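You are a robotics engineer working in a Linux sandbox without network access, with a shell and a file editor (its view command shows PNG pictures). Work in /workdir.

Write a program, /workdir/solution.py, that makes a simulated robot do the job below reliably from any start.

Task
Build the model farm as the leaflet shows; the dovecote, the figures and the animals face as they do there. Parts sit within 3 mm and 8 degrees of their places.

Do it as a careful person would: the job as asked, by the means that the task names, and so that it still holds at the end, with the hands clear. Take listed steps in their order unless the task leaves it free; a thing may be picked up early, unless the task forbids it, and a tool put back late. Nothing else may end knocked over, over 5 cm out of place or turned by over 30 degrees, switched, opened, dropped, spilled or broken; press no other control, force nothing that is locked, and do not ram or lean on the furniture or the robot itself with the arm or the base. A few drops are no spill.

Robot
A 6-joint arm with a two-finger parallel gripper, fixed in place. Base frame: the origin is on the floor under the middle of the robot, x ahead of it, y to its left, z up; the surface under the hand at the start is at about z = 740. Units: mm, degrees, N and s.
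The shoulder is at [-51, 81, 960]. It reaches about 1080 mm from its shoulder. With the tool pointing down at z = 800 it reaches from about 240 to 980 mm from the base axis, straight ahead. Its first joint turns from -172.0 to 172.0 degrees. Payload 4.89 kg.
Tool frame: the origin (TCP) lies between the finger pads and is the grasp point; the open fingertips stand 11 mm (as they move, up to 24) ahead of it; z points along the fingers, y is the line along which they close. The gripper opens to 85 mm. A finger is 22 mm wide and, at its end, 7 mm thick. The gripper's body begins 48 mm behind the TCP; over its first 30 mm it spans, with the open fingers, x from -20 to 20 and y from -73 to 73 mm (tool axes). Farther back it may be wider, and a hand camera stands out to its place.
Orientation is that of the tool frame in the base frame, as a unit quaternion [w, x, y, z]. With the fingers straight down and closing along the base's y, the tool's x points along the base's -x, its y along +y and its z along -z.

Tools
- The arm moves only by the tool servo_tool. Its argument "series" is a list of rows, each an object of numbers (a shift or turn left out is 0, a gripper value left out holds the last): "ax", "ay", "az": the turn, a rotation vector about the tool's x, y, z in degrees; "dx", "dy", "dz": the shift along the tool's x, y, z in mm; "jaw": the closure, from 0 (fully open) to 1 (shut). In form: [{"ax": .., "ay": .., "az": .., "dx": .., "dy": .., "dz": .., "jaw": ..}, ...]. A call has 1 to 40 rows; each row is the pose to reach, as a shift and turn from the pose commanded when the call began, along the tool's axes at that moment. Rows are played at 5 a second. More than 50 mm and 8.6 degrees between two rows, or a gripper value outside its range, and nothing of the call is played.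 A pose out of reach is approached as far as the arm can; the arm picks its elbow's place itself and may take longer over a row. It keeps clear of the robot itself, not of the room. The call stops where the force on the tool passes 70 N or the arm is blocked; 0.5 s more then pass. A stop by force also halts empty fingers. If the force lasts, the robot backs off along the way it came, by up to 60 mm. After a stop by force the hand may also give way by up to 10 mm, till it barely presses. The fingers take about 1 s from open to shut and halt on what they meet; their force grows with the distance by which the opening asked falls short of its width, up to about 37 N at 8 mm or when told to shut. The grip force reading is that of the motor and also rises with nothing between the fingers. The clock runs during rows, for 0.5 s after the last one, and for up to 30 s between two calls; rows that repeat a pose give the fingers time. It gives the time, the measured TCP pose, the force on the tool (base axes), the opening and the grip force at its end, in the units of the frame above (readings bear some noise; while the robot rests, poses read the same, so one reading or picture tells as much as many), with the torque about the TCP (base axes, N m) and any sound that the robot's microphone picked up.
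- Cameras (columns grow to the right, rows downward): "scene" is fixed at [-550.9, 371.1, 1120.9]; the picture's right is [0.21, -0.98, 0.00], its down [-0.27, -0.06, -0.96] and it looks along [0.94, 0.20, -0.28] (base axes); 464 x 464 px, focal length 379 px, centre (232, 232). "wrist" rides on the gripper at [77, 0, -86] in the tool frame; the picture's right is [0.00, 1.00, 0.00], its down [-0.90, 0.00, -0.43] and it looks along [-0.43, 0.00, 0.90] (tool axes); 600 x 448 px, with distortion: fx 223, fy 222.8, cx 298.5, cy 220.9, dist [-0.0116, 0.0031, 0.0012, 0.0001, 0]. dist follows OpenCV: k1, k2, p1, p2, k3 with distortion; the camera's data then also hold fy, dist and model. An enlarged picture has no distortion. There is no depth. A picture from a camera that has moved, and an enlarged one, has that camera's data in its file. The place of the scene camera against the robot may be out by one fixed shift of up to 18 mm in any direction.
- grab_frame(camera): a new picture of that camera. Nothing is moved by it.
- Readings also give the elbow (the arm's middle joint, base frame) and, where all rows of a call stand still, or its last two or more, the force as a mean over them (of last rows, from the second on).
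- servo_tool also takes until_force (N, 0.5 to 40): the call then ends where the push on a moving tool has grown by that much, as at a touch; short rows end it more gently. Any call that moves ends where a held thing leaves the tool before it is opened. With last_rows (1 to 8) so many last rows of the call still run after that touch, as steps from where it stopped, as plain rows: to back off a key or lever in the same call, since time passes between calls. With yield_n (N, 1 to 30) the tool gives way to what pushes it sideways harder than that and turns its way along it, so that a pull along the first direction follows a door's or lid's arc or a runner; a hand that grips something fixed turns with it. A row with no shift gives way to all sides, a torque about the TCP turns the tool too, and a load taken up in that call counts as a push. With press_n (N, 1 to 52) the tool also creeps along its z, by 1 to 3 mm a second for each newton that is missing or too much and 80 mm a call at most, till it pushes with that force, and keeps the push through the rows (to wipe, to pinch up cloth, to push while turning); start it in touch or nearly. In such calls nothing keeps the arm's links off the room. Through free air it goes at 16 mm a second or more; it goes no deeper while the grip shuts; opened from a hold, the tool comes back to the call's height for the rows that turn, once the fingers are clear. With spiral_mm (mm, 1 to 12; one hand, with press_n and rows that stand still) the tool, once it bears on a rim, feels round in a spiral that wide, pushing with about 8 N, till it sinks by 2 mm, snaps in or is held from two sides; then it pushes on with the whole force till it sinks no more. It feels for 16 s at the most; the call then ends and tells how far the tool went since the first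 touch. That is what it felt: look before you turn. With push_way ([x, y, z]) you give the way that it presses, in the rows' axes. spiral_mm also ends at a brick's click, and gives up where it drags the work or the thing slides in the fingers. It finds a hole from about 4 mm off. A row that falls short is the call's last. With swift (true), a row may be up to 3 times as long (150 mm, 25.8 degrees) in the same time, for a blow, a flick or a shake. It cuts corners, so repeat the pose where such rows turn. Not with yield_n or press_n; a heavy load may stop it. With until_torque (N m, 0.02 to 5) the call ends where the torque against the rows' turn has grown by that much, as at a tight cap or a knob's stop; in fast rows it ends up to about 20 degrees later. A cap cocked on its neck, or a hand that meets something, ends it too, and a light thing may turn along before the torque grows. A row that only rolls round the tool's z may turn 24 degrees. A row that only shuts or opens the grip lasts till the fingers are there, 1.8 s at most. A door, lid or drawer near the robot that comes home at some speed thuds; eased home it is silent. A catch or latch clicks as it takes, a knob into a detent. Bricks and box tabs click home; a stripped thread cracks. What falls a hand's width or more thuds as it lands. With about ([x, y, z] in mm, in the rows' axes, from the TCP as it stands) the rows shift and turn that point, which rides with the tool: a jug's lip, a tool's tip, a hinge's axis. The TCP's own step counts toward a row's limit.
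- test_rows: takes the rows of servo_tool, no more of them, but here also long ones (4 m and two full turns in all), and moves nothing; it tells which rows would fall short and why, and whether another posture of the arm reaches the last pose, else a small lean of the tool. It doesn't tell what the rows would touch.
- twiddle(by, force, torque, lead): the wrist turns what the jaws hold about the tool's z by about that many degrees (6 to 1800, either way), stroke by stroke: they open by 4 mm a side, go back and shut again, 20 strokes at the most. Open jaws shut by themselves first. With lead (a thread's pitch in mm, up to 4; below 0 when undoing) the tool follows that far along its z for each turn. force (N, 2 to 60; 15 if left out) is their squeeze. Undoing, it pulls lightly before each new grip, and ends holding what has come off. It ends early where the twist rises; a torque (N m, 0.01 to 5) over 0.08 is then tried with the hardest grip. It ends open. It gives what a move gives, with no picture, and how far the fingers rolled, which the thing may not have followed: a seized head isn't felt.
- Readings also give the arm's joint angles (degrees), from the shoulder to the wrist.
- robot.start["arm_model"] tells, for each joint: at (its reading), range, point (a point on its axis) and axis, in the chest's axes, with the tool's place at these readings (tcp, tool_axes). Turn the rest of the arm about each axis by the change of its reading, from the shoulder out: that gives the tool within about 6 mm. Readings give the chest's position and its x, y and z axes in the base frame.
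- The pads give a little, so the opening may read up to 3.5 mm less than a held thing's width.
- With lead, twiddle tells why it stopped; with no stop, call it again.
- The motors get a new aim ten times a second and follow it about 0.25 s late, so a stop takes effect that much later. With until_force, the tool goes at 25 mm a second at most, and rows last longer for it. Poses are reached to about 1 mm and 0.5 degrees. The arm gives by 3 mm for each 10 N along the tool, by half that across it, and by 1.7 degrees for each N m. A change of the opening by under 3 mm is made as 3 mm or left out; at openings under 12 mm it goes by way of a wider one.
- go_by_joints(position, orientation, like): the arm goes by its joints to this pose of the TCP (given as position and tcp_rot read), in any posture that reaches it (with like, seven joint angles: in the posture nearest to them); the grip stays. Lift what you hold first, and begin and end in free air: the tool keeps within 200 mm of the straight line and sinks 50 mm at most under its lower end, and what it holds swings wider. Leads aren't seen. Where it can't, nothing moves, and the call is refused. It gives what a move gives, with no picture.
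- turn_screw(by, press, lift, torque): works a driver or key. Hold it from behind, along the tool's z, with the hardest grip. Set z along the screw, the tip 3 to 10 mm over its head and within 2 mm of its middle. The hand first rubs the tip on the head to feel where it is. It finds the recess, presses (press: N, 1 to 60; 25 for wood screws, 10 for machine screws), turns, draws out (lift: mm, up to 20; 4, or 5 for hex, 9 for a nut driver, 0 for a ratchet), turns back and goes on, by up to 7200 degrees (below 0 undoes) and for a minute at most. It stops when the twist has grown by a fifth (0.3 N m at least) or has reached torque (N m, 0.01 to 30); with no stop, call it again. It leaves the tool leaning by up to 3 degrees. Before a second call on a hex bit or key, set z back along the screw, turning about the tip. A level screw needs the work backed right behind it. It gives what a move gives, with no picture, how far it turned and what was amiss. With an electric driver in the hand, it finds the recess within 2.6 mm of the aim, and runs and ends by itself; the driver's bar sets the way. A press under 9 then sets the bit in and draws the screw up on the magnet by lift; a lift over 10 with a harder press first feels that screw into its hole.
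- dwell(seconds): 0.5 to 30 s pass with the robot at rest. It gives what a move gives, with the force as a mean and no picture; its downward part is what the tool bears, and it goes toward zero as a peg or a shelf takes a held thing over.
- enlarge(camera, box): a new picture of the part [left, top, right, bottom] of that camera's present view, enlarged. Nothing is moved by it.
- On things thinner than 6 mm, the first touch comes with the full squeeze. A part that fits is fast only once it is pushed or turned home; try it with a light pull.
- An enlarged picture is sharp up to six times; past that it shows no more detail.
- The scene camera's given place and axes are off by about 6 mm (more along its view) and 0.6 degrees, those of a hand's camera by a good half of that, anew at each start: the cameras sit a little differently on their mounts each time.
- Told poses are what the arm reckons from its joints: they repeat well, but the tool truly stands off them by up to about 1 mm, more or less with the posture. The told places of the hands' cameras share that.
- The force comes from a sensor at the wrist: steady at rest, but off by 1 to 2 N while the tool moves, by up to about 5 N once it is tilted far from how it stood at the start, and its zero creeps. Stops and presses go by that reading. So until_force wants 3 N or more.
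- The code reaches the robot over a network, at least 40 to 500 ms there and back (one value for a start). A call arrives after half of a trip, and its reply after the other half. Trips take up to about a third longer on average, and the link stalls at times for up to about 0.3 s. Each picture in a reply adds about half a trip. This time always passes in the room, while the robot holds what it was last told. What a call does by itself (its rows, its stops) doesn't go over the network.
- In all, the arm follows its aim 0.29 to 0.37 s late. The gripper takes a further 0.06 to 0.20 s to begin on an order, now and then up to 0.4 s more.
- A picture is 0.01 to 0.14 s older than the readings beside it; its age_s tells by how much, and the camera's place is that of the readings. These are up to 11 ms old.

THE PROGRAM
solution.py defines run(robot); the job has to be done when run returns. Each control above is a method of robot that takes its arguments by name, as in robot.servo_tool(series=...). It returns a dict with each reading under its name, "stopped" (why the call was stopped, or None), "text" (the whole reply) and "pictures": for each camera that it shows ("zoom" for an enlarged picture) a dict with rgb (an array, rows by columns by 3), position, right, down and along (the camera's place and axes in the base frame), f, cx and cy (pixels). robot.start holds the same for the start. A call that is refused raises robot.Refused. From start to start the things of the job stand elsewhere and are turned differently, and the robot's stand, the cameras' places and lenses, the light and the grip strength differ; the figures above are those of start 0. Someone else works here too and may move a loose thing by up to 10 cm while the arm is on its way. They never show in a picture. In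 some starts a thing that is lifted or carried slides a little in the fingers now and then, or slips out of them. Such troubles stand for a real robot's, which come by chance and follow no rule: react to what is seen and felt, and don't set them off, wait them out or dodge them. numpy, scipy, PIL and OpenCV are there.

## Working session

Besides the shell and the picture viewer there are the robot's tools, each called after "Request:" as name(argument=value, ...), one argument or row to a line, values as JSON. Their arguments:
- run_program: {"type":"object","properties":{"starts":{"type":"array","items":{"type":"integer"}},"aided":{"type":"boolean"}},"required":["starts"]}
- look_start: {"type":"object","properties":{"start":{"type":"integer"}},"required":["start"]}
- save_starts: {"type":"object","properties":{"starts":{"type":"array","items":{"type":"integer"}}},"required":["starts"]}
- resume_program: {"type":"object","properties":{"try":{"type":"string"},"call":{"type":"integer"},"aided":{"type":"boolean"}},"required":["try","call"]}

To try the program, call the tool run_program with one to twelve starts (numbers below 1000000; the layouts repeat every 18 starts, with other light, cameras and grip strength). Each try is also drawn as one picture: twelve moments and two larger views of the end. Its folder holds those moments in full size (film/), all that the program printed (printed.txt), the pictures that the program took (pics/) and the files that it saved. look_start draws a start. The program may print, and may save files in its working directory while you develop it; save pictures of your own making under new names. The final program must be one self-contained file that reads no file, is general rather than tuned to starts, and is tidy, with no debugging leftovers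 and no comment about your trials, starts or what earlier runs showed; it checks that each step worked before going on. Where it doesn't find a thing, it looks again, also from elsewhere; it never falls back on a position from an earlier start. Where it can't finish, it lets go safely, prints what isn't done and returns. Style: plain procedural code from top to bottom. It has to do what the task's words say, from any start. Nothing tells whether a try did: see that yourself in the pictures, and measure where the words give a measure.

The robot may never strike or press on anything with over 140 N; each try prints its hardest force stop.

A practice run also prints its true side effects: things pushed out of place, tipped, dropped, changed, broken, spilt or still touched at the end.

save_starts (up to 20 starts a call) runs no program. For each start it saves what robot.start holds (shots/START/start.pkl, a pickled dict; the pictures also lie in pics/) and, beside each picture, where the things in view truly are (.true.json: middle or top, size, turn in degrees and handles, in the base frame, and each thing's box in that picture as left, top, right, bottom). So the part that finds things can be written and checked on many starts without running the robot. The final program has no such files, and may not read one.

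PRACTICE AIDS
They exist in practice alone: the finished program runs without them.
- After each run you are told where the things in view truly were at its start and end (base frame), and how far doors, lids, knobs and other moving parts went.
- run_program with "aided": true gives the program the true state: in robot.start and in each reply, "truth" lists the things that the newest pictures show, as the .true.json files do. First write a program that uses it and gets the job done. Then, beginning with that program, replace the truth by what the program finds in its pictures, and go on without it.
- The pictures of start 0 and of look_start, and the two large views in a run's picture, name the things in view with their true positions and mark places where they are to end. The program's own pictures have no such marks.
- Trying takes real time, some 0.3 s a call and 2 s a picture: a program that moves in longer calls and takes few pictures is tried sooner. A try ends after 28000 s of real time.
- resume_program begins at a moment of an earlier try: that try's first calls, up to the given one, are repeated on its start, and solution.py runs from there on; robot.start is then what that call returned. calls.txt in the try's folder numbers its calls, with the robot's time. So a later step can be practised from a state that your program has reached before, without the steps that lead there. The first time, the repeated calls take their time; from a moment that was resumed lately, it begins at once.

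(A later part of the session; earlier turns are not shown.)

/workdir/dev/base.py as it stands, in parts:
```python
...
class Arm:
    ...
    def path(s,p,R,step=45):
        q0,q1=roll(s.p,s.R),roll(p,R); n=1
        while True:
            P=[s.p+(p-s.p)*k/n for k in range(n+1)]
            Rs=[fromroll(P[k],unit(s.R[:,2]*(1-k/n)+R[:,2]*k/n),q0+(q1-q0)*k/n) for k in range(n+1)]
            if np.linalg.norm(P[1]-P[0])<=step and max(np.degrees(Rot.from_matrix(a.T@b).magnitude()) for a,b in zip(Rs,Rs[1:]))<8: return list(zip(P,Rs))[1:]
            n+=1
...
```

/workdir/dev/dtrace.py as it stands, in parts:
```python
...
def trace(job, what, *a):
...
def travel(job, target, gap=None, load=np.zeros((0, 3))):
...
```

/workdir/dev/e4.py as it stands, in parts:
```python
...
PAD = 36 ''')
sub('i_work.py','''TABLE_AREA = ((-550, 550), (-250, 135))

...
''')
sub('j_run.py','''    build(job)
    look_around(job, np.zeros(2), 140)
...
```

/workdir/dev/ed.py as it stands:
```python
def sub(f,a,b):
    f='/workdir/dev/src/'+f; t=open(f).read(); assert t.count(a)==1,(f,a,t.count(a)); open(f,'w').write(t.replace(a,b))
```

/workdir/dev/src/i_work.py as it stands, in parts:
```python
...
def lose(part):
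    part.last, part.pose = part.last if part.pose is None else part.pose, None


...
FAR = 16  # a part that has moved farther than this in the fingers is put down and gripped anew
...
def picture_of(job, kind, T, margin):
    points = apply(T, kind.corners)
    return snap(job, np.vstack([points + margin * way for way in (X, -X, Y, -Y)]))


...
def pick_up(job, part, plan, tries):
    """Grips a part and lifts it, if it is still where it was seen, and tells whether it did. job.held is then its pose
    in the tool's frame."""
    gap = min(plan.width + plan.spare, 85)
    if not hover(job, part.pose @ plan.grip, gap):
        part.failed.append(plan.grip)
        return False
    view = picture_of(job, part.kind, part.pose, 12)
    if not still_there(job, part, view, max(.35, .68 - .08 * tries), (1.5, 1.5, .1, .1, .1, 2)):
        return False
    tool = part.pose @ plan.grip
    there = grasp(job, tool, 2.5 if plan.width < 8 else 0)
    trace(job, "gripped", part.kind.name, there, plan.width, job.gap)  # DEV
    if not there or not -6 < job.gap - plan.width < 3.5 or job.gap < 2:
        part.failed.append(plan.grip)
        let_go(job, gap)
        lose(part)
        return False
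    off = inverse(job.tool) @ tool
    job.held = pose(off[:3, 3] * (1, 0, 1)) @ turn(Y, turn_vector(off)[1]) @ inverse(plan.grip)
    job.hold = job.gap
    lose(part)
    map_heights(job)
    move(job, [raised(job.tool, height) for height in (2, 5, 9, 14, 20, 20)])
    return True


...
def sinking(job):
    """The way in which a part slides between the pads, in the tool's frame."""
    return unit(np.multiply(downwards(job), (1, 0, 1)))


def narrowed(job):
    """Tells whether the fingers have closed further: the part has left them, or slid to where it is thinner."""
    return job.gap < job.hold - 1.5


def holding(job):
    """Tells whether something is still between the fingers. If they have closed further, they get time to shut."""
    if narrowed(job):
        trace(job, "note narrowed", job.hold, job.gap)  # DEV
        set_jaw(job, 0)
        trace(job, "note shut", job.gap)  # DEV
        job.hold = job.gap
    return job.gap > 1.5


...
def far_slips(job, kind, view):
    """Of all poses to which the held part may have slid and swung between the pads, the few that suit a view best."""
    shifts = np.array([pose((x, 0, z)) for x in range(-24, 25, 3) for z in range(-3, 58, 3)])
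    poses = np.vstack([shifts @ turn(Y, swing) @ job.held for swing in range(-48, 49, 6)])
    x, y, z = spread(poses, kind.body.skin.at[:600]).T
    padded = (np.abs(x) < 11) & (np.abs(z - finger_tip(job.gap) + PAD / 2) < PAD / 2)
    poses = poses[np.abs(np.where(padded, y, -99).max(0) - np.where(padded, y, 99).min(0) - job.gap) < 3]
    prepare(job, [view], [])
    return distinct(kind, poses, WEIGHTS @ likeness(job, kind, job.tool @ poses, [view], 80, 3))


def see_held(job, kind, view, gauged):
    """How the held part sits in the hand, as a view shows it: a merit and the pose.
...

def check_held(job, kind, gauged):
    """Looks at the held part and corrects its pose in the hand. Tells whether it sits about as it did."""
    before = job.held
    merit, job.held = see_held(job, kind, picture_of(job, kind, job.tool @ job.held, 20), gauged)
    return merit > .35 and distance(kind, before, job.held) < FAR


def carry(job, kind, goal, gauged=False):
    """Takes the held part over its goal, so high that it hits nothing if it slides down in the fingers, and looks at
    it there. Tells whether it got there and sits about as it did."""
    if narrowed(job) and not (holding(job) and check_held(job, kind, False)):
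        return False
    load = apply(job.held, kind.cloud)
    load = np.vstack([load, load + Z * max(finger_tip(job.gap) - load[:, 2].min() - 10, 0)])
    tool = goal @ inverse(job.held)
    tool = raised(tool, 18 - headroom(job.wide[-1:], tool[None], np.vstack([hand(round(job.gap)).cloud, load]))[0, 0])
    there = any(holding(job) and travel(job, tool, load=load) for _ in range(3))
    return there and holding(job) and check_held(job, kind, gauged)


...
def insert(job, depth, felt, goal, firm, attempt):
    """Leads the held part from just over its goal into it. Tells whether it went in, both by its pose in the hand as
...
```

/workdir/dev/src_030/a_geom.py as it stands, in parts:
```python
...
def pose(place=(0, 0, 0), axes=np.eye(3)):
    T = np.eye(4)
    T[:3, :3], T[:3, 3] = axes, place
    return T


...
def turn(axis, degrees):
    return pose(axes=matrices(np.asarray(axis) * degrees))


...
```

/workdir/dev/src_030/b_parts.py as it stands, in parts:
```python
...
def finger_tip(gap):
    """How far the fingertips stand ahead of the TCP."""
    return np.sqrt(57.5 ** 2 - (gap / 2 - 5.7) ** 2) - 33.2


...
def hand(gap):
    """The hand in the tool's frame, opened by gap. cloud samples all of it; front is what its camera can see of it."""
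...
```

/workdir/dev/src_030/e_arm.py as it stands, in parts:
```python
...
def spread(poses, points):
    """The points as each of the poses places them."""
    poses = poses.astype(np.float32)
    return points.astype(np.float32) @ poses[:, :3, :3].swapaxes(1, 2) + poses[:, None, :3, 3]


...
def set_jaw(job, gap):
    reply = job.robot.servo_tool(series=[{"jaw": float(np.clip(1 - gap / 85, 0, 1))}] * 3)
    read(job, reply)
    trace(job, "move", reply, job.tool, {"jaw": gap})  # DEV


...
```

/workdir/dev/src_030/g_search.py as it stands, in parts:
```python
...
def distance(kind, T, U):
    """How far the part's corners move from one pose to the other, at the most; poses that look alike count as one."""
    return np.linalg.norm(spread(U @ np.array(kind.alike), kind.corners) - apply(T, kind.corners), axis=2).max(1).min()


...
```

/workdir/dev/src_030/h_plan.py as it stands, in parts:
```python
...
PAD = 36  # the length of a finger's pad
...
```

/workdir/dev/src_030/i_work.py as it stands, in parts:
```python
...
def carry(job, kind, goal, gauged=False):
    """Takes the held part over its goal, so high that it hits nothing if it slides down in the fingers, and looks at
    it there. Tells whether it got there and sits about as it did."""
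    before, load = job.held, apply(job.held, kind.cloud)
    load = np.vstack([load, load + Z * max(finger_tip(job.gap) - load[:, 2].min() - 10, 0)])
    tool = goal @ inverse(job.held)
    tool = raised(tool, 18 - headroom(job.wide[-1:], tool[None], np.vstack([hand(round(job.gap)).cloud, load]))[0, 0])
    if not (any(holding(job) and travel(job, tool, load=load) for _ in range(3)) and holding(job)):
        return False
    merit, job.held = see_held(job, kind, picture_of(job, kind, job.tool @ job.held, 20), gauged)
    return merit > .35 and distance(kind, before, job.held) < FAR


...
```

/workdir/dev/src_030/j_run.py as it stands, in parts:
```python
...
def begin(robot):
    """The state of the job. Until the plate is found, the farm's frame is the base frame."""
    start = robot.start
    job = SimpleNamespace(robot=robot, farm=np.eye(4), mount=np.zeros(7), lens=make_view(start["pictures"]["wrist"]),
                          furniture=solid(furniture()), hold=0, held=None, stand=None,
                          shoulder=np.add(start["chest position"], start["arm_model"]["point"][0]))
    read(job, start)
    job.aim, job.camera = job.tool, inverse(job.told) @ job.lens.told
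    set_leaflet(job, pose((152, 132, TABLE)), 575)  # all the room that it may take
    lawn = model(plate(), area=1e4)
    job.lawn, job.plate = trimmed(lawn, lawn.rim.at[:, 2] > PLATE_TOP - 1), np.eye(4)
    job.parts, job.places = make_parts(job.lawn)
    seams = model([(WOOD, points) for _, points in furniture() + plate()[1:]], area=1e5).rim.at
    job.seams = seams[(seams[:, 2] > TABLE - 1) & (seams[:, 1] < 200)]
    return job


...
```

```bash
cd /workdir/dev; cat src/a_geom.py; cat src/e_arm.py
```

```text
"""Builds the model farm of the leaflet.

All parts and the furniture are known as sets of convex pieces. The hand camera is calibrated on the green base plate,
the parts are found by fitting their shapes to pictures, and each is then gripped, stood up if it lies, led into its
socket under the camera's eye and checked there.

Lengths are in mm, angles in degrees, poses are 4 x 4 matrices. Unless told otherwise they are in the farm's frame:
the origin lies on the work board under the middle of the base plate, x runs to the right, y towards the leaflet.
"""
import functools
import itertools
from types import SimpleNamespace

import cv2
import numpy as np
from scipy import ndimage
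from scipy.optimize import least_squares
from scipy.spatial import ConvexHull
from scipy.spatial.distance import cdist
from scipy.spatial.transform import Rotation

RANDOM = np.random.default_rng(0)
X, Y, Z = np.eye(3)


# ---------------------------------------------------------------------------------------------------------- geometry

def unit(v):
    v = np.asarray(v, float)
    return v / np.maximum(np.linalg.norm(v, axis=-1, keepdims=True), 1e-9)


def pose(place=(0, 0, 0), axes=np.eye(3)):
    T = np.eye(4)
    T[:3, :3], T[:3, 3] = axes, place
    return T


def matrices(vectors):
    return Rotation.from_rotvec(vectors, degrees=True).as_matrix()


def turn(axis, degrees):
    return pose(axes=matrices(np.asarray(axis) * degrees))


def inverse(T):
    return pose(-T[:3, :3].T @ T[:3, 3], T[:3, :3].T)


def apply(T, points):
    return np.asarray(points, float) @ T[:3, :3].T + T[:3, 3]


def nudge(step):
    """The pose for a shift (step[:3]) and a rotation vector (step[3:6])."""
    return pose(step[:3], matrices(step[3:6]))


def turn_vector(T):
    return Rotation.from_matrix(T[:3, :3]).as_rotvec(degrees=True)


def angle(a, b):
    return float(np.degrees(np.arccos(np.clip(unit(a) @ unit(b), -1, 1))))


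def turn_onto(a, b):
    """The shortest turn that takes direction a to direction b."""
    axis = np.cross(a, b)
    if np.linalg.norm(axis) < 1e-6:
        axis = np.cross(a, X if abs(a[0]) < 0.9 else Y)
    return turn(unit(axis), angle(a, b))


def hull(material, points):
    return material, np.array(points, float)


def box(material, size, foot=(0, 0, 0)):
    """A box whose bottom has its middle at foot."""
    return hull(material, np.array(list(itertools.product((-.5, .5), (-.5, .5), (0, 1)))) * size + foot)


def lathe(material, profile, at=(0, 0, 0), sides=16):
    """A round piece about an upright axis; profile lists (radius, height)."""
    around = np.arange(sides) * 2 * np.pi / sides
    return hull(material, np.array([(r * np.cos(a), r * np.sin(a), z) for r, z in profile for a in around]) + at)


def rod(material, a, b, radius):
    way = np.subtract(b, a)
    points = lathe(material, [(radius, 0), (radius, np.linalg.norm(way))], sides=12)[1]
    return hull(material, apply(turn_onto(Z, unit(way)), points) + a)


def egg(material, middle, radii, dip=0):
    """An ellipsoid whose x axis dips by so many degrees."""
    profile = [(np.sin(a), np.cos(a)) for a in np.linspace(0, np.pi, 9)]
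    points = lathe(material, profile, sides=12)[1][:, ::-1] * radii
    return hull(material, apply(turn(Y, dip), points) + middle)


def gable(material, length, width, eaves, ridge):
    return prism(material, length / 2, [(-width / 2, eaves), (width / 2, eaves), (0, ridge)])


def arch(material, x, y, width, bottom, top):
    r = width / 2
    profile = [(-r, bottom), (r, bottom)] + [(r * np.cos(a), top - r + r * np.sin(a)) for a in np.linspace(0, np.pi, 7)]
    return hull(material, [(x + dx, y + dy, z) for dx, z in profile for dy in (-.2, .5)])


def opening(material, size, at):
    """A hole in a level face, drawn as a thin patch. One size makes it round."""
    if np.isscalar(size):
        return lathe(material, [(size / 2, -.08), (size / 2, .08)], at)
    return box(material, (*size, .16), np.subtract(at, (0, 0, .08)))


def prism(material, half_depth, profile):
    """A piece of even depth along x; profile lists (y, z)."""
    return hull(material, [(x, y, z) for x in (-half_depth, half_depth) for y, z in profile])


def solid(pieces):
    """Convex pieces as bounding planes, for tests of rays and points."""
    hulls = [ConvexHull(points) for _, points in pieces]
    planes = [h.equations[np.unique(h.equations.round(4), axis=0, return_index=True)[1]] for h in hulls]
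    corners = [h.points[h.vertices] for h in hulls]
    every = np.vstack(corners)
    middle = (every.min(0) + every.max(0)) / 2
    return SimpleNamespace(hulls=hulls, planes=np.vstack(planes), first=np.cumsum([0] + [len(p) for p in planes[:-1]]),
                           corners=corners, every=every, middle=middle,
                           radius=np.linalg.norm(every - middle, axis=1).max())


def gaps(shape, points):
    """About how far each point lies outside each piece; below zero it is inside."""
    return np.maximum.reduceat(points @ shape.planes[:, :3].T + shape.planes[:, 3], shape.first, axis=1)


def hidden(shape, points, eye, swell=-.15):
    """Which points the shape, grown by swell, hides from the eye. All is in the shape's frame."""
    start = points @ shape.planes[:, :3].T + shape.planes[:, 3] - swell
    rate = (eye - points) @ shape.planes[:, :3].T
    share = -start / np.where(np.abs(rate) < 1e-9, 1e-9, rate)
    enter = np.maximum.reduceat(np.where(rate <= -1e-9, share, 0), shape.first, axis=1)
    leave = np.minimum.reduceat(np.where(rate > -1e-9, share, 1), shape.first, axis=1)
    return (np.maximum(enter, 0) < np.minimum(leave, 1)).any(1)


def edge_samples(h, spacing):
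    """Rows of a point, the edge's direction and the normals of its two faces, along the edges of a convex hull."""
    normals, rows = h.equations[:, :3], []
    for face, corner in itertools.product(range(len(h.simplices)), range(3)):
        other = h.neighbors[face, corner]
        a, b = h.points[np.delete(h.simplices[face], corner)]
        length = np.linalg.norm(b - a)
        if other > face and normals[face] @ normals[other] < .9999 and length > .8:
            count = max(1, int(length / spacing))
            rows += [(*(a + (b - a) * (k + .5) / count), *(b - a) / length, *normals[face], *normals[other])
                     for k in range(count)]
    return np.array(rows)


def face_samples(h, area):
    """Rows of a point and its normal, one for so much area of a convex hull's surface."""
    triangles = h.points[h.simplices]
    areas = np.linalg.norm(np.cross(triangles[:, 1] - triangles[:, 0], triangles[:, 2] - triangles[:, 0]), axis=1)
    count = max(1, round(h.area / area))
    faces = np.searchsorted(np.cumsum(areas) / areas.sum(), (np.arange(count) + .5) / count)
    points = np.einsum("ni,nij->nj", RANDOM.dirichlet((1, 1, 1), count), triangles[faces])
    return np.hstack([points, h.equations[faces, :3]])


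def bare_samples(shape, samples):
    """Joins the pieces' samples in random order, leaving out buried ones; the first column numbers the piece."""
    rows = RANDOM.permutation(np.vstack([np.insert(rows, 0, index, axis=1) for index, rows in enumerate(samples)]))
    outside = gaps(shape, rows[:, 1:4])
    outside[np.arange(len(rows)), rows[:, 0].astype(int)] = 1
    return rows[outside.min(1) > .02]


def model(pieces, spacing=1.5, area=2.):
    """A solid with samples of its edges (rim) and its surface (skin). Wide roofs, whose edges are ribbed, get few."""
    shape = solid(pieces)
    materials = np.array([material for material, _ in pieces])
    holes = np.array([np.ptp(points[:, 2]) < .2 for _, points in pieces])
    ribbed = (materials != WOOD) & [np.ptp(points[:, 1]) > 100 for _, points in pieces]
    rim = bare_samples(shape, [edge_samples(h, spacing * (4 if few else 1)) for h, few in zip(shape.hulls, ribbed)])
    rim[holes[rim[:, 0].astype(int)]] *= [1] * 7 + [-1, -1, 1] * 2  # the walls of a hole face inwards
    shape.rim = SimpleNamespace(piece=rim[:, 0], at=rim[:, 1:4], way=rim[:, 4:7], left=rim[:, 7:10],
                                right=rim[:, 10:13], sharp=(rim[:, 7:10] * rim[:, 10:13]).sum(1) < .8)
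    skin = bare_samples(shape, [face_samples(h, area) for h in shape.hulls])
    shape.skin = SimpleNamespace(piece=skin[:, 0], material=materials[skin[:, 0].astype(int)], at=skin[:, 1:4],
                                 normal=skin[:, 4:7])
    return shape


def trimmed(shape, keep):
    """The shape with only some of its rim samples."""
    rim = SimpleNamespace(**{name: rows[keep] for name, rows in vars(shape.rim).items()})
    return SimpleNamespace(**{**vars(shape), "rim": rim})


# ----------------------------------------------------------------------------------------------------------- heights

MAP_CORNER, MAP_SIZE = np.array([-800, -400]), (850, 1600)
MARGINS = (1, 3, 7)


def raise_heights(heights, shape, T):
    """Enters a shape's upper side into a height map of 1 mm cells."""
    planes = shape.planes @ inverse(T)
    for corners, faces in zip(shape.corners, np.split(planes, shape.first[1:])):
        corners = apply(T, corners)[:, :2] - MAP_CORNER
        x0, y0 = np.maximum(corners.min(0), 0).astype(int)
        x1, y1 = np.clip(corners.max(0) + 2, 0, MAP_SIZE[::-1]).astype(int)
        x, y = np.arange(x0, x1) + MAP_CORNER[0], np.arange(y0, y1)[:, None] + MAP_CORNER[1]
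        top, bottom = np.full((len(y), len(x)), 1e4), np.full((len(y), len(x)), -1e4)
        for a, b, c, d in faces:
            if c > -1e-4:
                top = np.minimum(top, (.2 * np.hypot(a, b) - d - a * x - b * y) / max(c, 1e-4))
            else:
                bottom = np.maximum(bottom, (.2 * np.hypot(a, b) - d - a * x - b * y) / c)
        patch = heights[y0:y1, x0:x1]
        patch[:] = np.where(top >= bottom, np.maximum(patch, top), patch)
    return heights


def map_heights(job, without=None):
    """Maps the furniture and all known parts but one, as they are and widened by each of the margins."""
    job.heights = job.ground.copy()
    for part in job.parts:
        if part is not without and part.pose is not None:
            raise_heights(job.heights, part.kind.body, part.pose)
    job.wide = [cv2.dilate(job.heights, cv2.getStructuringElement(cv2.MORPH_ELLIPSE, (2 * m + 1, 2 * m + 1)))
                for m in MARGINS]


def cells(points):
    column = np.clip((points[..., 0] + (.5 - MAP_CORNER[0])).astype(np.int32), 0, MAP_SIZE[1] - 1)
    return np.clip((points[..., 1] + (.5 - MAP_CORNER[1])).astype(np.int32), 0, MAP_SIZE[0] - 1) * MAP_SIZE[1] + column


def spread(poses, points):
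    """The points as each of the poses places them."""
    poses = poses.astype(np.float32)
    return points.astype(np.float32) @ poses[:, :3, :3].swapaxes(1, 2) + poses[:, None, :3, 3]


def headroom(maps, poses, cloud):
    """For each map and pose: how high the cloud stays above the map."""
    room = [np.zeros((len(maps), 0))]
    for first in range(0, len(poses), 100):
        points = spread(poses[first:first + 100], cloud)
        where = cells(points)
        room.append([(points[..., 2] - heights.take(where)).min(1) for heights in maps])
    return np.hstack(room)


# --------------------------------------------------------------------------------------------------------------- arm

def posture(job, tools):
    """How the arm stands for tool poses: the angles of its first two joints and its last one, the fifth joint's axis,
    the span from shoulder to wrist and the wrist's distance from the robot's column."""
    tools = job.farm @ tools
    x, z = tools[..., :3, 0], tools[..., :3, 2]
    wrist = tools[..., :3, 3] - 242 * z - job.shoulder
    radius = np.hypot(wrist[..., 0], wrist[..., 1])
    swing = np.arctan2(wrist[..., 1], wrist[..., 0]) - np.arcsin(np.minimum(1, 133.9 / radius))
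    across = np.stack([-np.sin(swing), np.cos(swing), 0 * swing], -1)
    axis = unit(np.cross(across, z))
    ahead, up = ((wrist + 100 * axis) * np.cross(across, Z)).sum(-1), (wrist + 100 * axis)[..., 2]
    span = np.hypot(ahead, up)
    tilt = np.arctan2(ahead, up) - np.arccos(np.clip((425 ** 2 + span ** 2 - 392 ** 2) / (2 * 425 * span), -1, 1))
    roll = np.arctan2((np.cross(axis, x) * z).sum(-1), (axis * x).sum(-1))
    return SimpleNamespace(swing=np.degrees(swing), tilt=np.degrees(tilt), roll=np.degrees(roll),
                           axis=axis @ job.farm[:3, :3], span=span, radius=radius)


def leeway(job, tools):
    """About how far each tool pose lies within the arm's reach: the joints' ranges bound it, and the robot's body."""
    arm = posture(job, tools)
    body = np.interp(arm.swing, (16, 24, 30, 36, 50, 72, 110), (-90, -38, -24, -17, -13, -12, 2))
    return np.min([812 - arm.span, arm.span - 195, arm.radius - 215, 2 * (173 - np.abs(arm.roll)),
                   6 * (arm.tilt - body)], 0)


def raised(T, height):
    return pose((0, 0, height)) @ T


def glide(job, start, end, stride=45., bow=0):
    """Poses from start to end: the tool tilts the short way, the last joint turns evenly and the TCP goes straight, or
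    in a bow away from the robot."""
    rolls = posture(job, np.array([start, end])).roll
    outward = unit(((start + end)[:3, 3] / 2 - apply(inverse(job.farm), job.shoulder)) * (1, 1, 0))
    count = max(1, int(np.ceil((np.linalg.norm(end[:3, 3] - start[:3, 3]) + 4 * abs(bow)) / stride)))
    while True:
        shares = np.linspace(0, 1, count + 1)
        poses = start + (end - start) * shares[:, None, None]
        poses[:, :3, 3] += bow * (1 - np.abs(2 * shares - 1) ** 3)[:, None] * outward
        z = poses[:, :3, 2] = unit(poses[:, :3, 2])
        axis, roll = posture(job, poses).axis, np.radians(np.interp(shares, (0, 1), rolls))[:, None]
        poses[:, :3, 0] = axis * np.cos(roll) + np.cross(z, axis) * np.sin(roll)
        poses[:, :3, 1] = np.cross(z, poses[:, :3, 0])
        turns = Rotation.from_matrix(poses[:-1, :3, :3].swapaxes(1, 2) @ poses[1:, :3, :3]).magnitude()
        if np.degrees(turns.max()) < 8 or count > 300:
            return list(poses[1:])
        count += 1


def read(job, reply):
    job.told = pose(reply["position"], Rotation.from_quat(reply["tcp_rot"], scalar_first=True).as_matrix())
    job.tool = inverse(job.farm) @ job.told
    job.gap = reply["grip_width"]
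    job.force = np.array(reply.get("mean force", reply["contact_force"])) @ job.farm[:3, :3]


def move(job, poses, gap=None, **options):
    """Leads the tool through the poses and tells whether it got to the last.

    Rows count from the commanded pose, which is not told; job.aim reckons it and is drawn towards the readings.
    """
    for first in range(0, len(poses), 36):
        series = []
        for T in poses[first:first + 36]:
            step = inverse(job.aim) @ T
            numbers = np.r_[step[:3, 3], turn_vector(step)].round(3).tolist()
            row = dict(zip(("dx", "dy", "dz", "ax", "ay", "az"), numbers))
            series.append(row if gap is None else dict(row, jaw=float(np.clip(1 - gap / 85, 0, 1))))
        try:
            reply = job.robot.servo_tool(series=series, **options)
        except job.robot.Refused:
            trace(job, "note REFUSED")  # DEV
            job.aim = job.tool
            return False
        read(job, reply)
        trace(job, "move", reply, T, options)  # DEV
        off = inverse(T) @ job.tool
        far = np.linalg.norm(off[:3, 3])
        job.aim = job.tool if reply["stopped"] or far > 1.6 else T @ nudge(np.r_[off[:3, 3], turn_vector(off)] / 4)
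        if reply["stopped"] or far > 6:
            return False
    return True


def go(job, target, gap=None, stride=45., **options):
    """Goes straight to a pose and comes to rest there."""
    return move(job, glide(job, job.tool, target, stride) + [target] * 2, gap, **options)


def set_jaw(job, gap):
    reply = job.robot.servo_tool(series=[{"jaw": float(np.clip(1 - gap / 85, 0, 1))}] * 3)
    read(job, reply)
    trace(job, "move", reply, job.tool, {"jaw": gap})  # DEV


def feel(job, way, steps, force=4):
    """Moves the tool along a direction in such steps till it meets something. Tells whether it did."""
    poses = [pose(way * length) @ job.aim for length in np.cumsum(steps)]
    return not move(job, poses + poses[-1:], until_force=force)


def clear_of_all(job, tool, gap):
    """The tool's pose, raised till the hand clears everything however far it is shut."""
    cloud = np.vstack([hand(round(gap * share)).cloud for share in (0, .5, 1)])
    return raised(tool, max(0, 9 - headroom(job.wide[1:2], tool[None], cloud)[0, 0]))


def route(job, target, cloud, bow):
    """Poses that lead up, over everything in the cloud's way and down to the target."""
    line = np.array([job.tool] + glide(job, job.tool, target, 11, bow))
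    levels = ndimage.maximum_filter1d(line[:, 2, 3] - headroom(job.wide[-1:], line, cloud)[0] + 18, 13)
    levels = np.maximum(levels, line[:, 2, 3])
    line[:, 2, 3] = np.minimum(np.maximum.accumulate(levels), np.maximum.accumulate(levels[::-1])[::-1])
    poses = glide(job, job.tool, line[0], 30) + [line[0]] * 2 if line[0, 2, 3] > job.tool[2, 3] else []
    stops = np.r_[0:len(line) - 1:4, len(line) - 1]
    poses += [T for start, end in zip(line[stops], line[stops[1:]]) for T in glide(job, start, end, 48)]
    poses += [line[-1]] * 2
    return poses + (glide(job, line[-1], target, 25) + [target] * 2 if line[-1, 2, 3] > target[2, 3] else [])


def travel(job, target, gap=None, load=np.zeros((0, 3))):
    """Goes to the target by the route that keeps within reach best. load is a cloud of what the hand holds."""
    cloud = np.vstack([hand(round(job.gap)).cloud, hand(round(job.gap if gap is None else gap)).cloud, load])
    routes = []
    for bow in (0, 60, -60, 120, -120, 200):
        poses = route(job, target, cloud, bow)
        routes.append((np.sum(np.minimum(leeway(job, np.array(poses)), 0) ** 2), poses))
        if routes[-1][0] == 0:
            break
    if len(routes) > 1:  # DEV
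        trace(job, "routes", [int(r[0]) for r in routes])  # DEV
    return move(job, min(routes, key=lambda entry: entry[0])[1], gap)


# ------------------------------------------------------------------------------------------------------------ camera

def snap(job, points):
    """An enlarged picture from the hand's camera that just holds the points."""
    camera = job.tool @ job.camera @ nudge(job.mount)
    local = apply(inverse(camera), points)
    pixels = np.clip(job.lens.centre + job.lens.told_f * local[:, :2] / np.maximum(local[:, 2:], 1), 0, job.lens.size)
    half = min(max(50, *np.ptp(pixels, axis=0) * (.5, .67) + 3), job.lens.size[0] / 2 - 3) * np.array([1, .747])
    middle = np.clip((pixels.min(0) + pixels.max(0)) / 2, half, job.lens.size - half)
    reply = job.robot.enlarge(camera="wrist", box=np.r_[middle - half, middle + half].astype(int).tolist())
    view = place_view(make_view(reply["pictures"]["zoom"]), job.farm, job.mount)
    view.tool, view.hand = job.told, [(hand(round(job.gap)).front, job.tool, 1)]
    trace(job, "snap", view, reply)  # DEV
    return view


def cube(middle, half):
    return np.array(list(itertools.product((-1, 1), repeat=3))) * half + middle


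def viewpoint(job, target, azimuth, slant, standoff, side=None):
    """A tool pose, high above all loose parts, from which the camera sees the target about as wished. The azimuth
    tells where the camera stands, seen from the target; side tells where it should lie, seen from the tool."""
    leans = [np.eye(4)] + [turn(apply(turn(Z, a), X), lean) for lean in (14, 28, 40) for a in range(0, 360, 30)]
    axes = np.array([lean @ turn(Z, yaw) @ turn(X, 180) for lean in leans for yaw in range(0, 360, 20)])
    rays = unit([(x, y, 1) for x in (-.45, 0, .45) for y in (-.27, -.5)]) @ job.camera[:3, :3].T
    offsets = np.array([job.camera[:3, 3] + ray * standoff * k for ray in rays for k in (1, 1.15, 1.35)])
    tools = np.repeat(axes[:, None], len(offsets), 1)
    tools[..., :3, 3] = target - spread(axes, offsets)
    tools = tools.reshape(-1, 4, 4)
    tools = tools[(leeway(job, tools) > 12) & (posture(job, tools).tilt > -14) & (tools[:, 2, 3] > 150)]
    sight = (tools @ job.camera)[:, :3, 3] - target
    wish = apply(turn(Z, azimuth) @ turn(Y, slant), Z)
    seconds = np.maximum(np.linalg.norm(tools[:, :3, 3] - job.tool[:3, 3], axis=1) / 220,
                         np.abs(posture(job, tools).roll - posture(job, job.tool).roll) / 40)
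    cost = (np.linalg.norm(unit(sight) - wish, axis=1) * 8 + np.linalg.norm(sight, axis=1) / standoff * 4
            + (1 + tools[:, 2, 2]) * 3 + seconds * .4)
    if side is not None:
        cost -= tools[:, :3, 0] @ apply(turn(Z, side), X) * 8
    tools = tools[np.argsort(cost)[:400]]
    clear = headroom(job.wide[-1:], tools, hand(85).cloud[::3])[0] > 40
    return tools[clear.argmax()] if clear.any() else None


def look(job, middle, half, azimuth, slant, standoff, side=None):
    """Takes the camera to a viewpoint and pictures a box. Gives a list of one view, or of none."""
    tool = viewpoint(job, middle, azimuth, slant, standoff, side)
    if tool is None:
        return []
    if not travel(job, tool):
        read(job, job.robot.dwell(seconds=1))
    return [snap(job, cube(middle, half))]
```

```bash
cd /workdir/dev; cp -r src src_038; cat ed.py; cat > /tmp/e1.py <<'EOF'
import sys; sys.path.insert(0, '/workdir/dev')
from ed import sub
sub('i_work.py', '''def narrowed(job):
    """Tells whether the fingers have closed further: the part has left them, or slid to where it is thinner."""
    return job.gap < job.hold - 1.5


def holding(job):
    """Tells whether something is still between the fingers. If they have closed further, they get time to shut."""
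    if narrowed(job):
        trace(job, "note narrowed", job.hold, job.gap)  # DEV
        set_jaw(job, 0)
        trace(job, "note shut", job.gap)  # DEV
        job.hold = job.gap
    return job.gap > 1.5
''', '''def pad_widths(job, poses, count):
    """How wide the held part is between the pads in each of these poses, going by so many points of its surface."""
    x, y, z = spread(poses, job.burden.body.skin.at[:count]).T
    padded = (np.abs(x) < 11) & (np.abs(z - finger_tip(job.gap) + PAD / 2) < PAD / 2)
    return np.where(padded, y, -99).max(0) - np.where(padded, y, 99).min(0)


def holding(job):
    """Tells whether the part is still between the fingers. If they have closed further, they get time to shut; a part
    that stops them has slid to where it is that much thinner."""
    if job.gap < job.hold - 1.5:
        trace(job, "note narrowed", job.hold, job.gap)  # DEV
        set_jaw(job, 0)
        drops = np.arange(0, 60 if job.gap > 1.5 else 1, 2)
        poses = np.array([pose(drop * sinking(job)) for drop in drops]) @ job.held
        widths = pad_widths(job, poses, 5000)
        job.held = poses[np.argmin(np.abs(widths[0] - widths - job.hold + job.gap) + .04 * drops)]
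        trace(job, "note shut", job.gap, (job.held - poses[0])[:3, 3], widths[:16])  # DEV
        job.hold = job.gap
    return job.gap > 1.5
''')
sub('i_work.py', '''    shifts = np.array([pose((x, 0, z)) for x in range(-24, 25, 3) for z in range(-3, 58, 3)])
    poses = np.vstack([shifts @ turn(Y, swing) @ job.held for swing in range(-48, 49, 6)])
    x, y, z = spread(poses, kind.body.skin.at[:600]).T
    padded = (np.abs(x) < 11) & (np.abs(z - finger_tip(job.gap) + PAD / 2) < PAD / 2)
    poses = poses[np.abs(np.where(padded, y, -99).max(0) - np.where(padded, y, 99).min(0) - job.gap) < 3]
''', '''    shifts = np.array([pose((x, 0, z)) for x in range(-24, 25, 3) for z in range(-12, 58, 3)])
    poses = np.vstack([shifts @ turn(Y, swing) @ job.held for swing in range(-48, 49, 6)])
    poses = poses[np.abs(pad_widths(job, poses, 600) - job.gap) < 3]
''')
sub('i_work.py', '''def check_held(job, kind, gauged):
    """Looks at the held part and corrects its pose in the hand. Tells whether it sits about as it did."""
    before = job.held
    merit, job.held = see_held(job, kind, picture_of(job, kind, job.tool @ job.held, 20), gauged)
    return merit > .35 and distance(kind, before, job.held) < FAR


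''', '')
sub('i_work.py', '''    if narrowed(job) and not (holding(job) and check_held(job, kind, False)):
        return False
''', '''    before = job.held
    if not holding(job) or distance(kind, before, job.held) > FAR:
        return False
''')
sub('i_work.py', '''    there = any(holding(job) and travel(job, tool, load=load) for _ in range(3))
    return there and holding(job) and check_held(job, kind, gauged)
''', '''    if not (any(holding(job) and travel(job, tool, load=load) for _ in range(3)) and holding(job)):
        return False
    merit, job.held = see_held(job, kind, picture_of(job, kind, job.tool @ job.held, 20), gauged)
    return merit > .35 and distance(kind, before, job.held) < FAR
''')
sub('i_work.py', '''    job.hold = job.gap
    lose(part)
''', '''    job.burden, job.hold = part.kind, job.gap
    lose(part)
''')
sub('j_run.py', 'hold=0, held=None, stand=None,', 'burden=None, held=None, hold=0, stand=None,')
EOF
python /tmp/e1.py; sed -n '/^def cypress/,/^def /p' src/b_parts.py; sed -n '/^def finial/,/^def /p' src/b_parts.py; sed -n '/^def sitter/,/^def /p' src/g_search.py;  sed -n '/^def distance/,/^def /p' src/*.py; sed -n '/^def distinct/,/^def /p' src/*.py; sed -n '/^def likeness/,/^def /p' src/*.py
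```

```text
def sub(f,a,b):
    f='/workdir/dev/src/'+f; t=open(f).read(); assert t.count(a)==1,(f,a,t.count(a)); open(f,'w').write(t.replace(a,b))
def cypress():
    return [box(WALNUT, (16, 16, 12.3)),
            lathe(LEAF, [(7.4, 11.3), (11.0, 20), (12.6, 32), (12.4, 50), (10.1, 70), (6.8, 90), (.8, 110)], sides=12)]


def donkey():
def finial():
    return [lathe(BRASS, [(2.1, 0), (2.7, 1), (3.0, 13)]), lathe(BRASS, [(7, 12.0), (7, 22.1), (2.5, 25.5)]),
            egg(BRASS, (0, 0, 29.0), (4.4, 4.5, 4.4)), lathe(BRASS, [(1.7, 31), (.5, 42)], sides=12)]


def well():
def sitter(job, place):
    """The part that sits in a place, or None."""
    return next((part for part in job.parts if part.pose is not None and sits(part.kind, part.pose, place)), None)


def overlaps(job, part, T):
def distance(kind, T, U):
    """How far the part's corners move from one pose to the other, at the most; poses that look alike count as one."""
    return np.linalg.norm(spread(U @ np.array(kind.alike), kind.corners) - apply(T, kind.corners), axis=2).max(1).min()


def distinct(kind, poses, merits):
def distinct(kind, poses, merits):
    """The five best poses that differ from each other."""
    best = []
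    for T in poses[np.argsort(-merits)[:300]]:
        if len(best) < 5 and all(distance(kind, T, U) > 6 for U in best):
            best.append(T)
    return best


def search(job, kind, views, region):
def likeness(job, kind, poses, views, count=SPOTS, reach=2.):
    """For each pose: the mean log odds of the colours where the part would show in the prepared views, and the share
    of its edges that have an edge within reach."""
    skin, rim = kind.shape.skin, kind.shape.rim
    middles = spread(poses, kind.centre[None])[:, 0]
    totals, weights = np.zeros((2, len(poses))), np.full((2, len(poses)), .03 * count)
    for view in views:
        near = np.flatnonzero(in_frame(view, project(view, middles)))
        sights = (np.einsum("pji,pj->pi", poses[near, :3, :3], view.eye - middles[near]) @ SIGHTS.T).argmax(1)
        points = spread(poses[near], skin.at[:count])
        weight = kind.showing[sights, :count] * (points[..., 2] > job.ground.take(cells(points)) - 1)
        codes = view.codes.take(pixel_numbers(view, project(view, points)))
        totals[0, near] += (weight * job.colours[skin.material[:count], codes]).sum(1)
        weights[0, near] += weight.sum(1)
        lines = kind.lines[sights, :count]
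        pixels = project(view, spread(poses[near], rim.at[lines]))
        along = project(view, spread(poses[near], (rim.at + rim.way)[lines])) - pixels
        numbers = pixel_numbers(view, pixels)
        ways = np.rint(np.arctan2(along[..., 1], along[..., 0]) * 8 / np.pi).astype(np.int32) % 8
        scale = view.f / np.linalg.norm(middles[near] - view.eye, axis=1, keepdims=True)
        misses = view.edges.take(ways * view.codes.size + numbers) / (4 * reach * scale)
        weight = np.where(view.codes.take(numbers) == BLANK, 0, 1)
        totals[1, near] += (weight / (1 + misses ** 2)).sum(1)
        weights[1, near] += .25 * count + .75 * weight.sum(1)
    return totals / weights


def views_of(kind, T, views):
```

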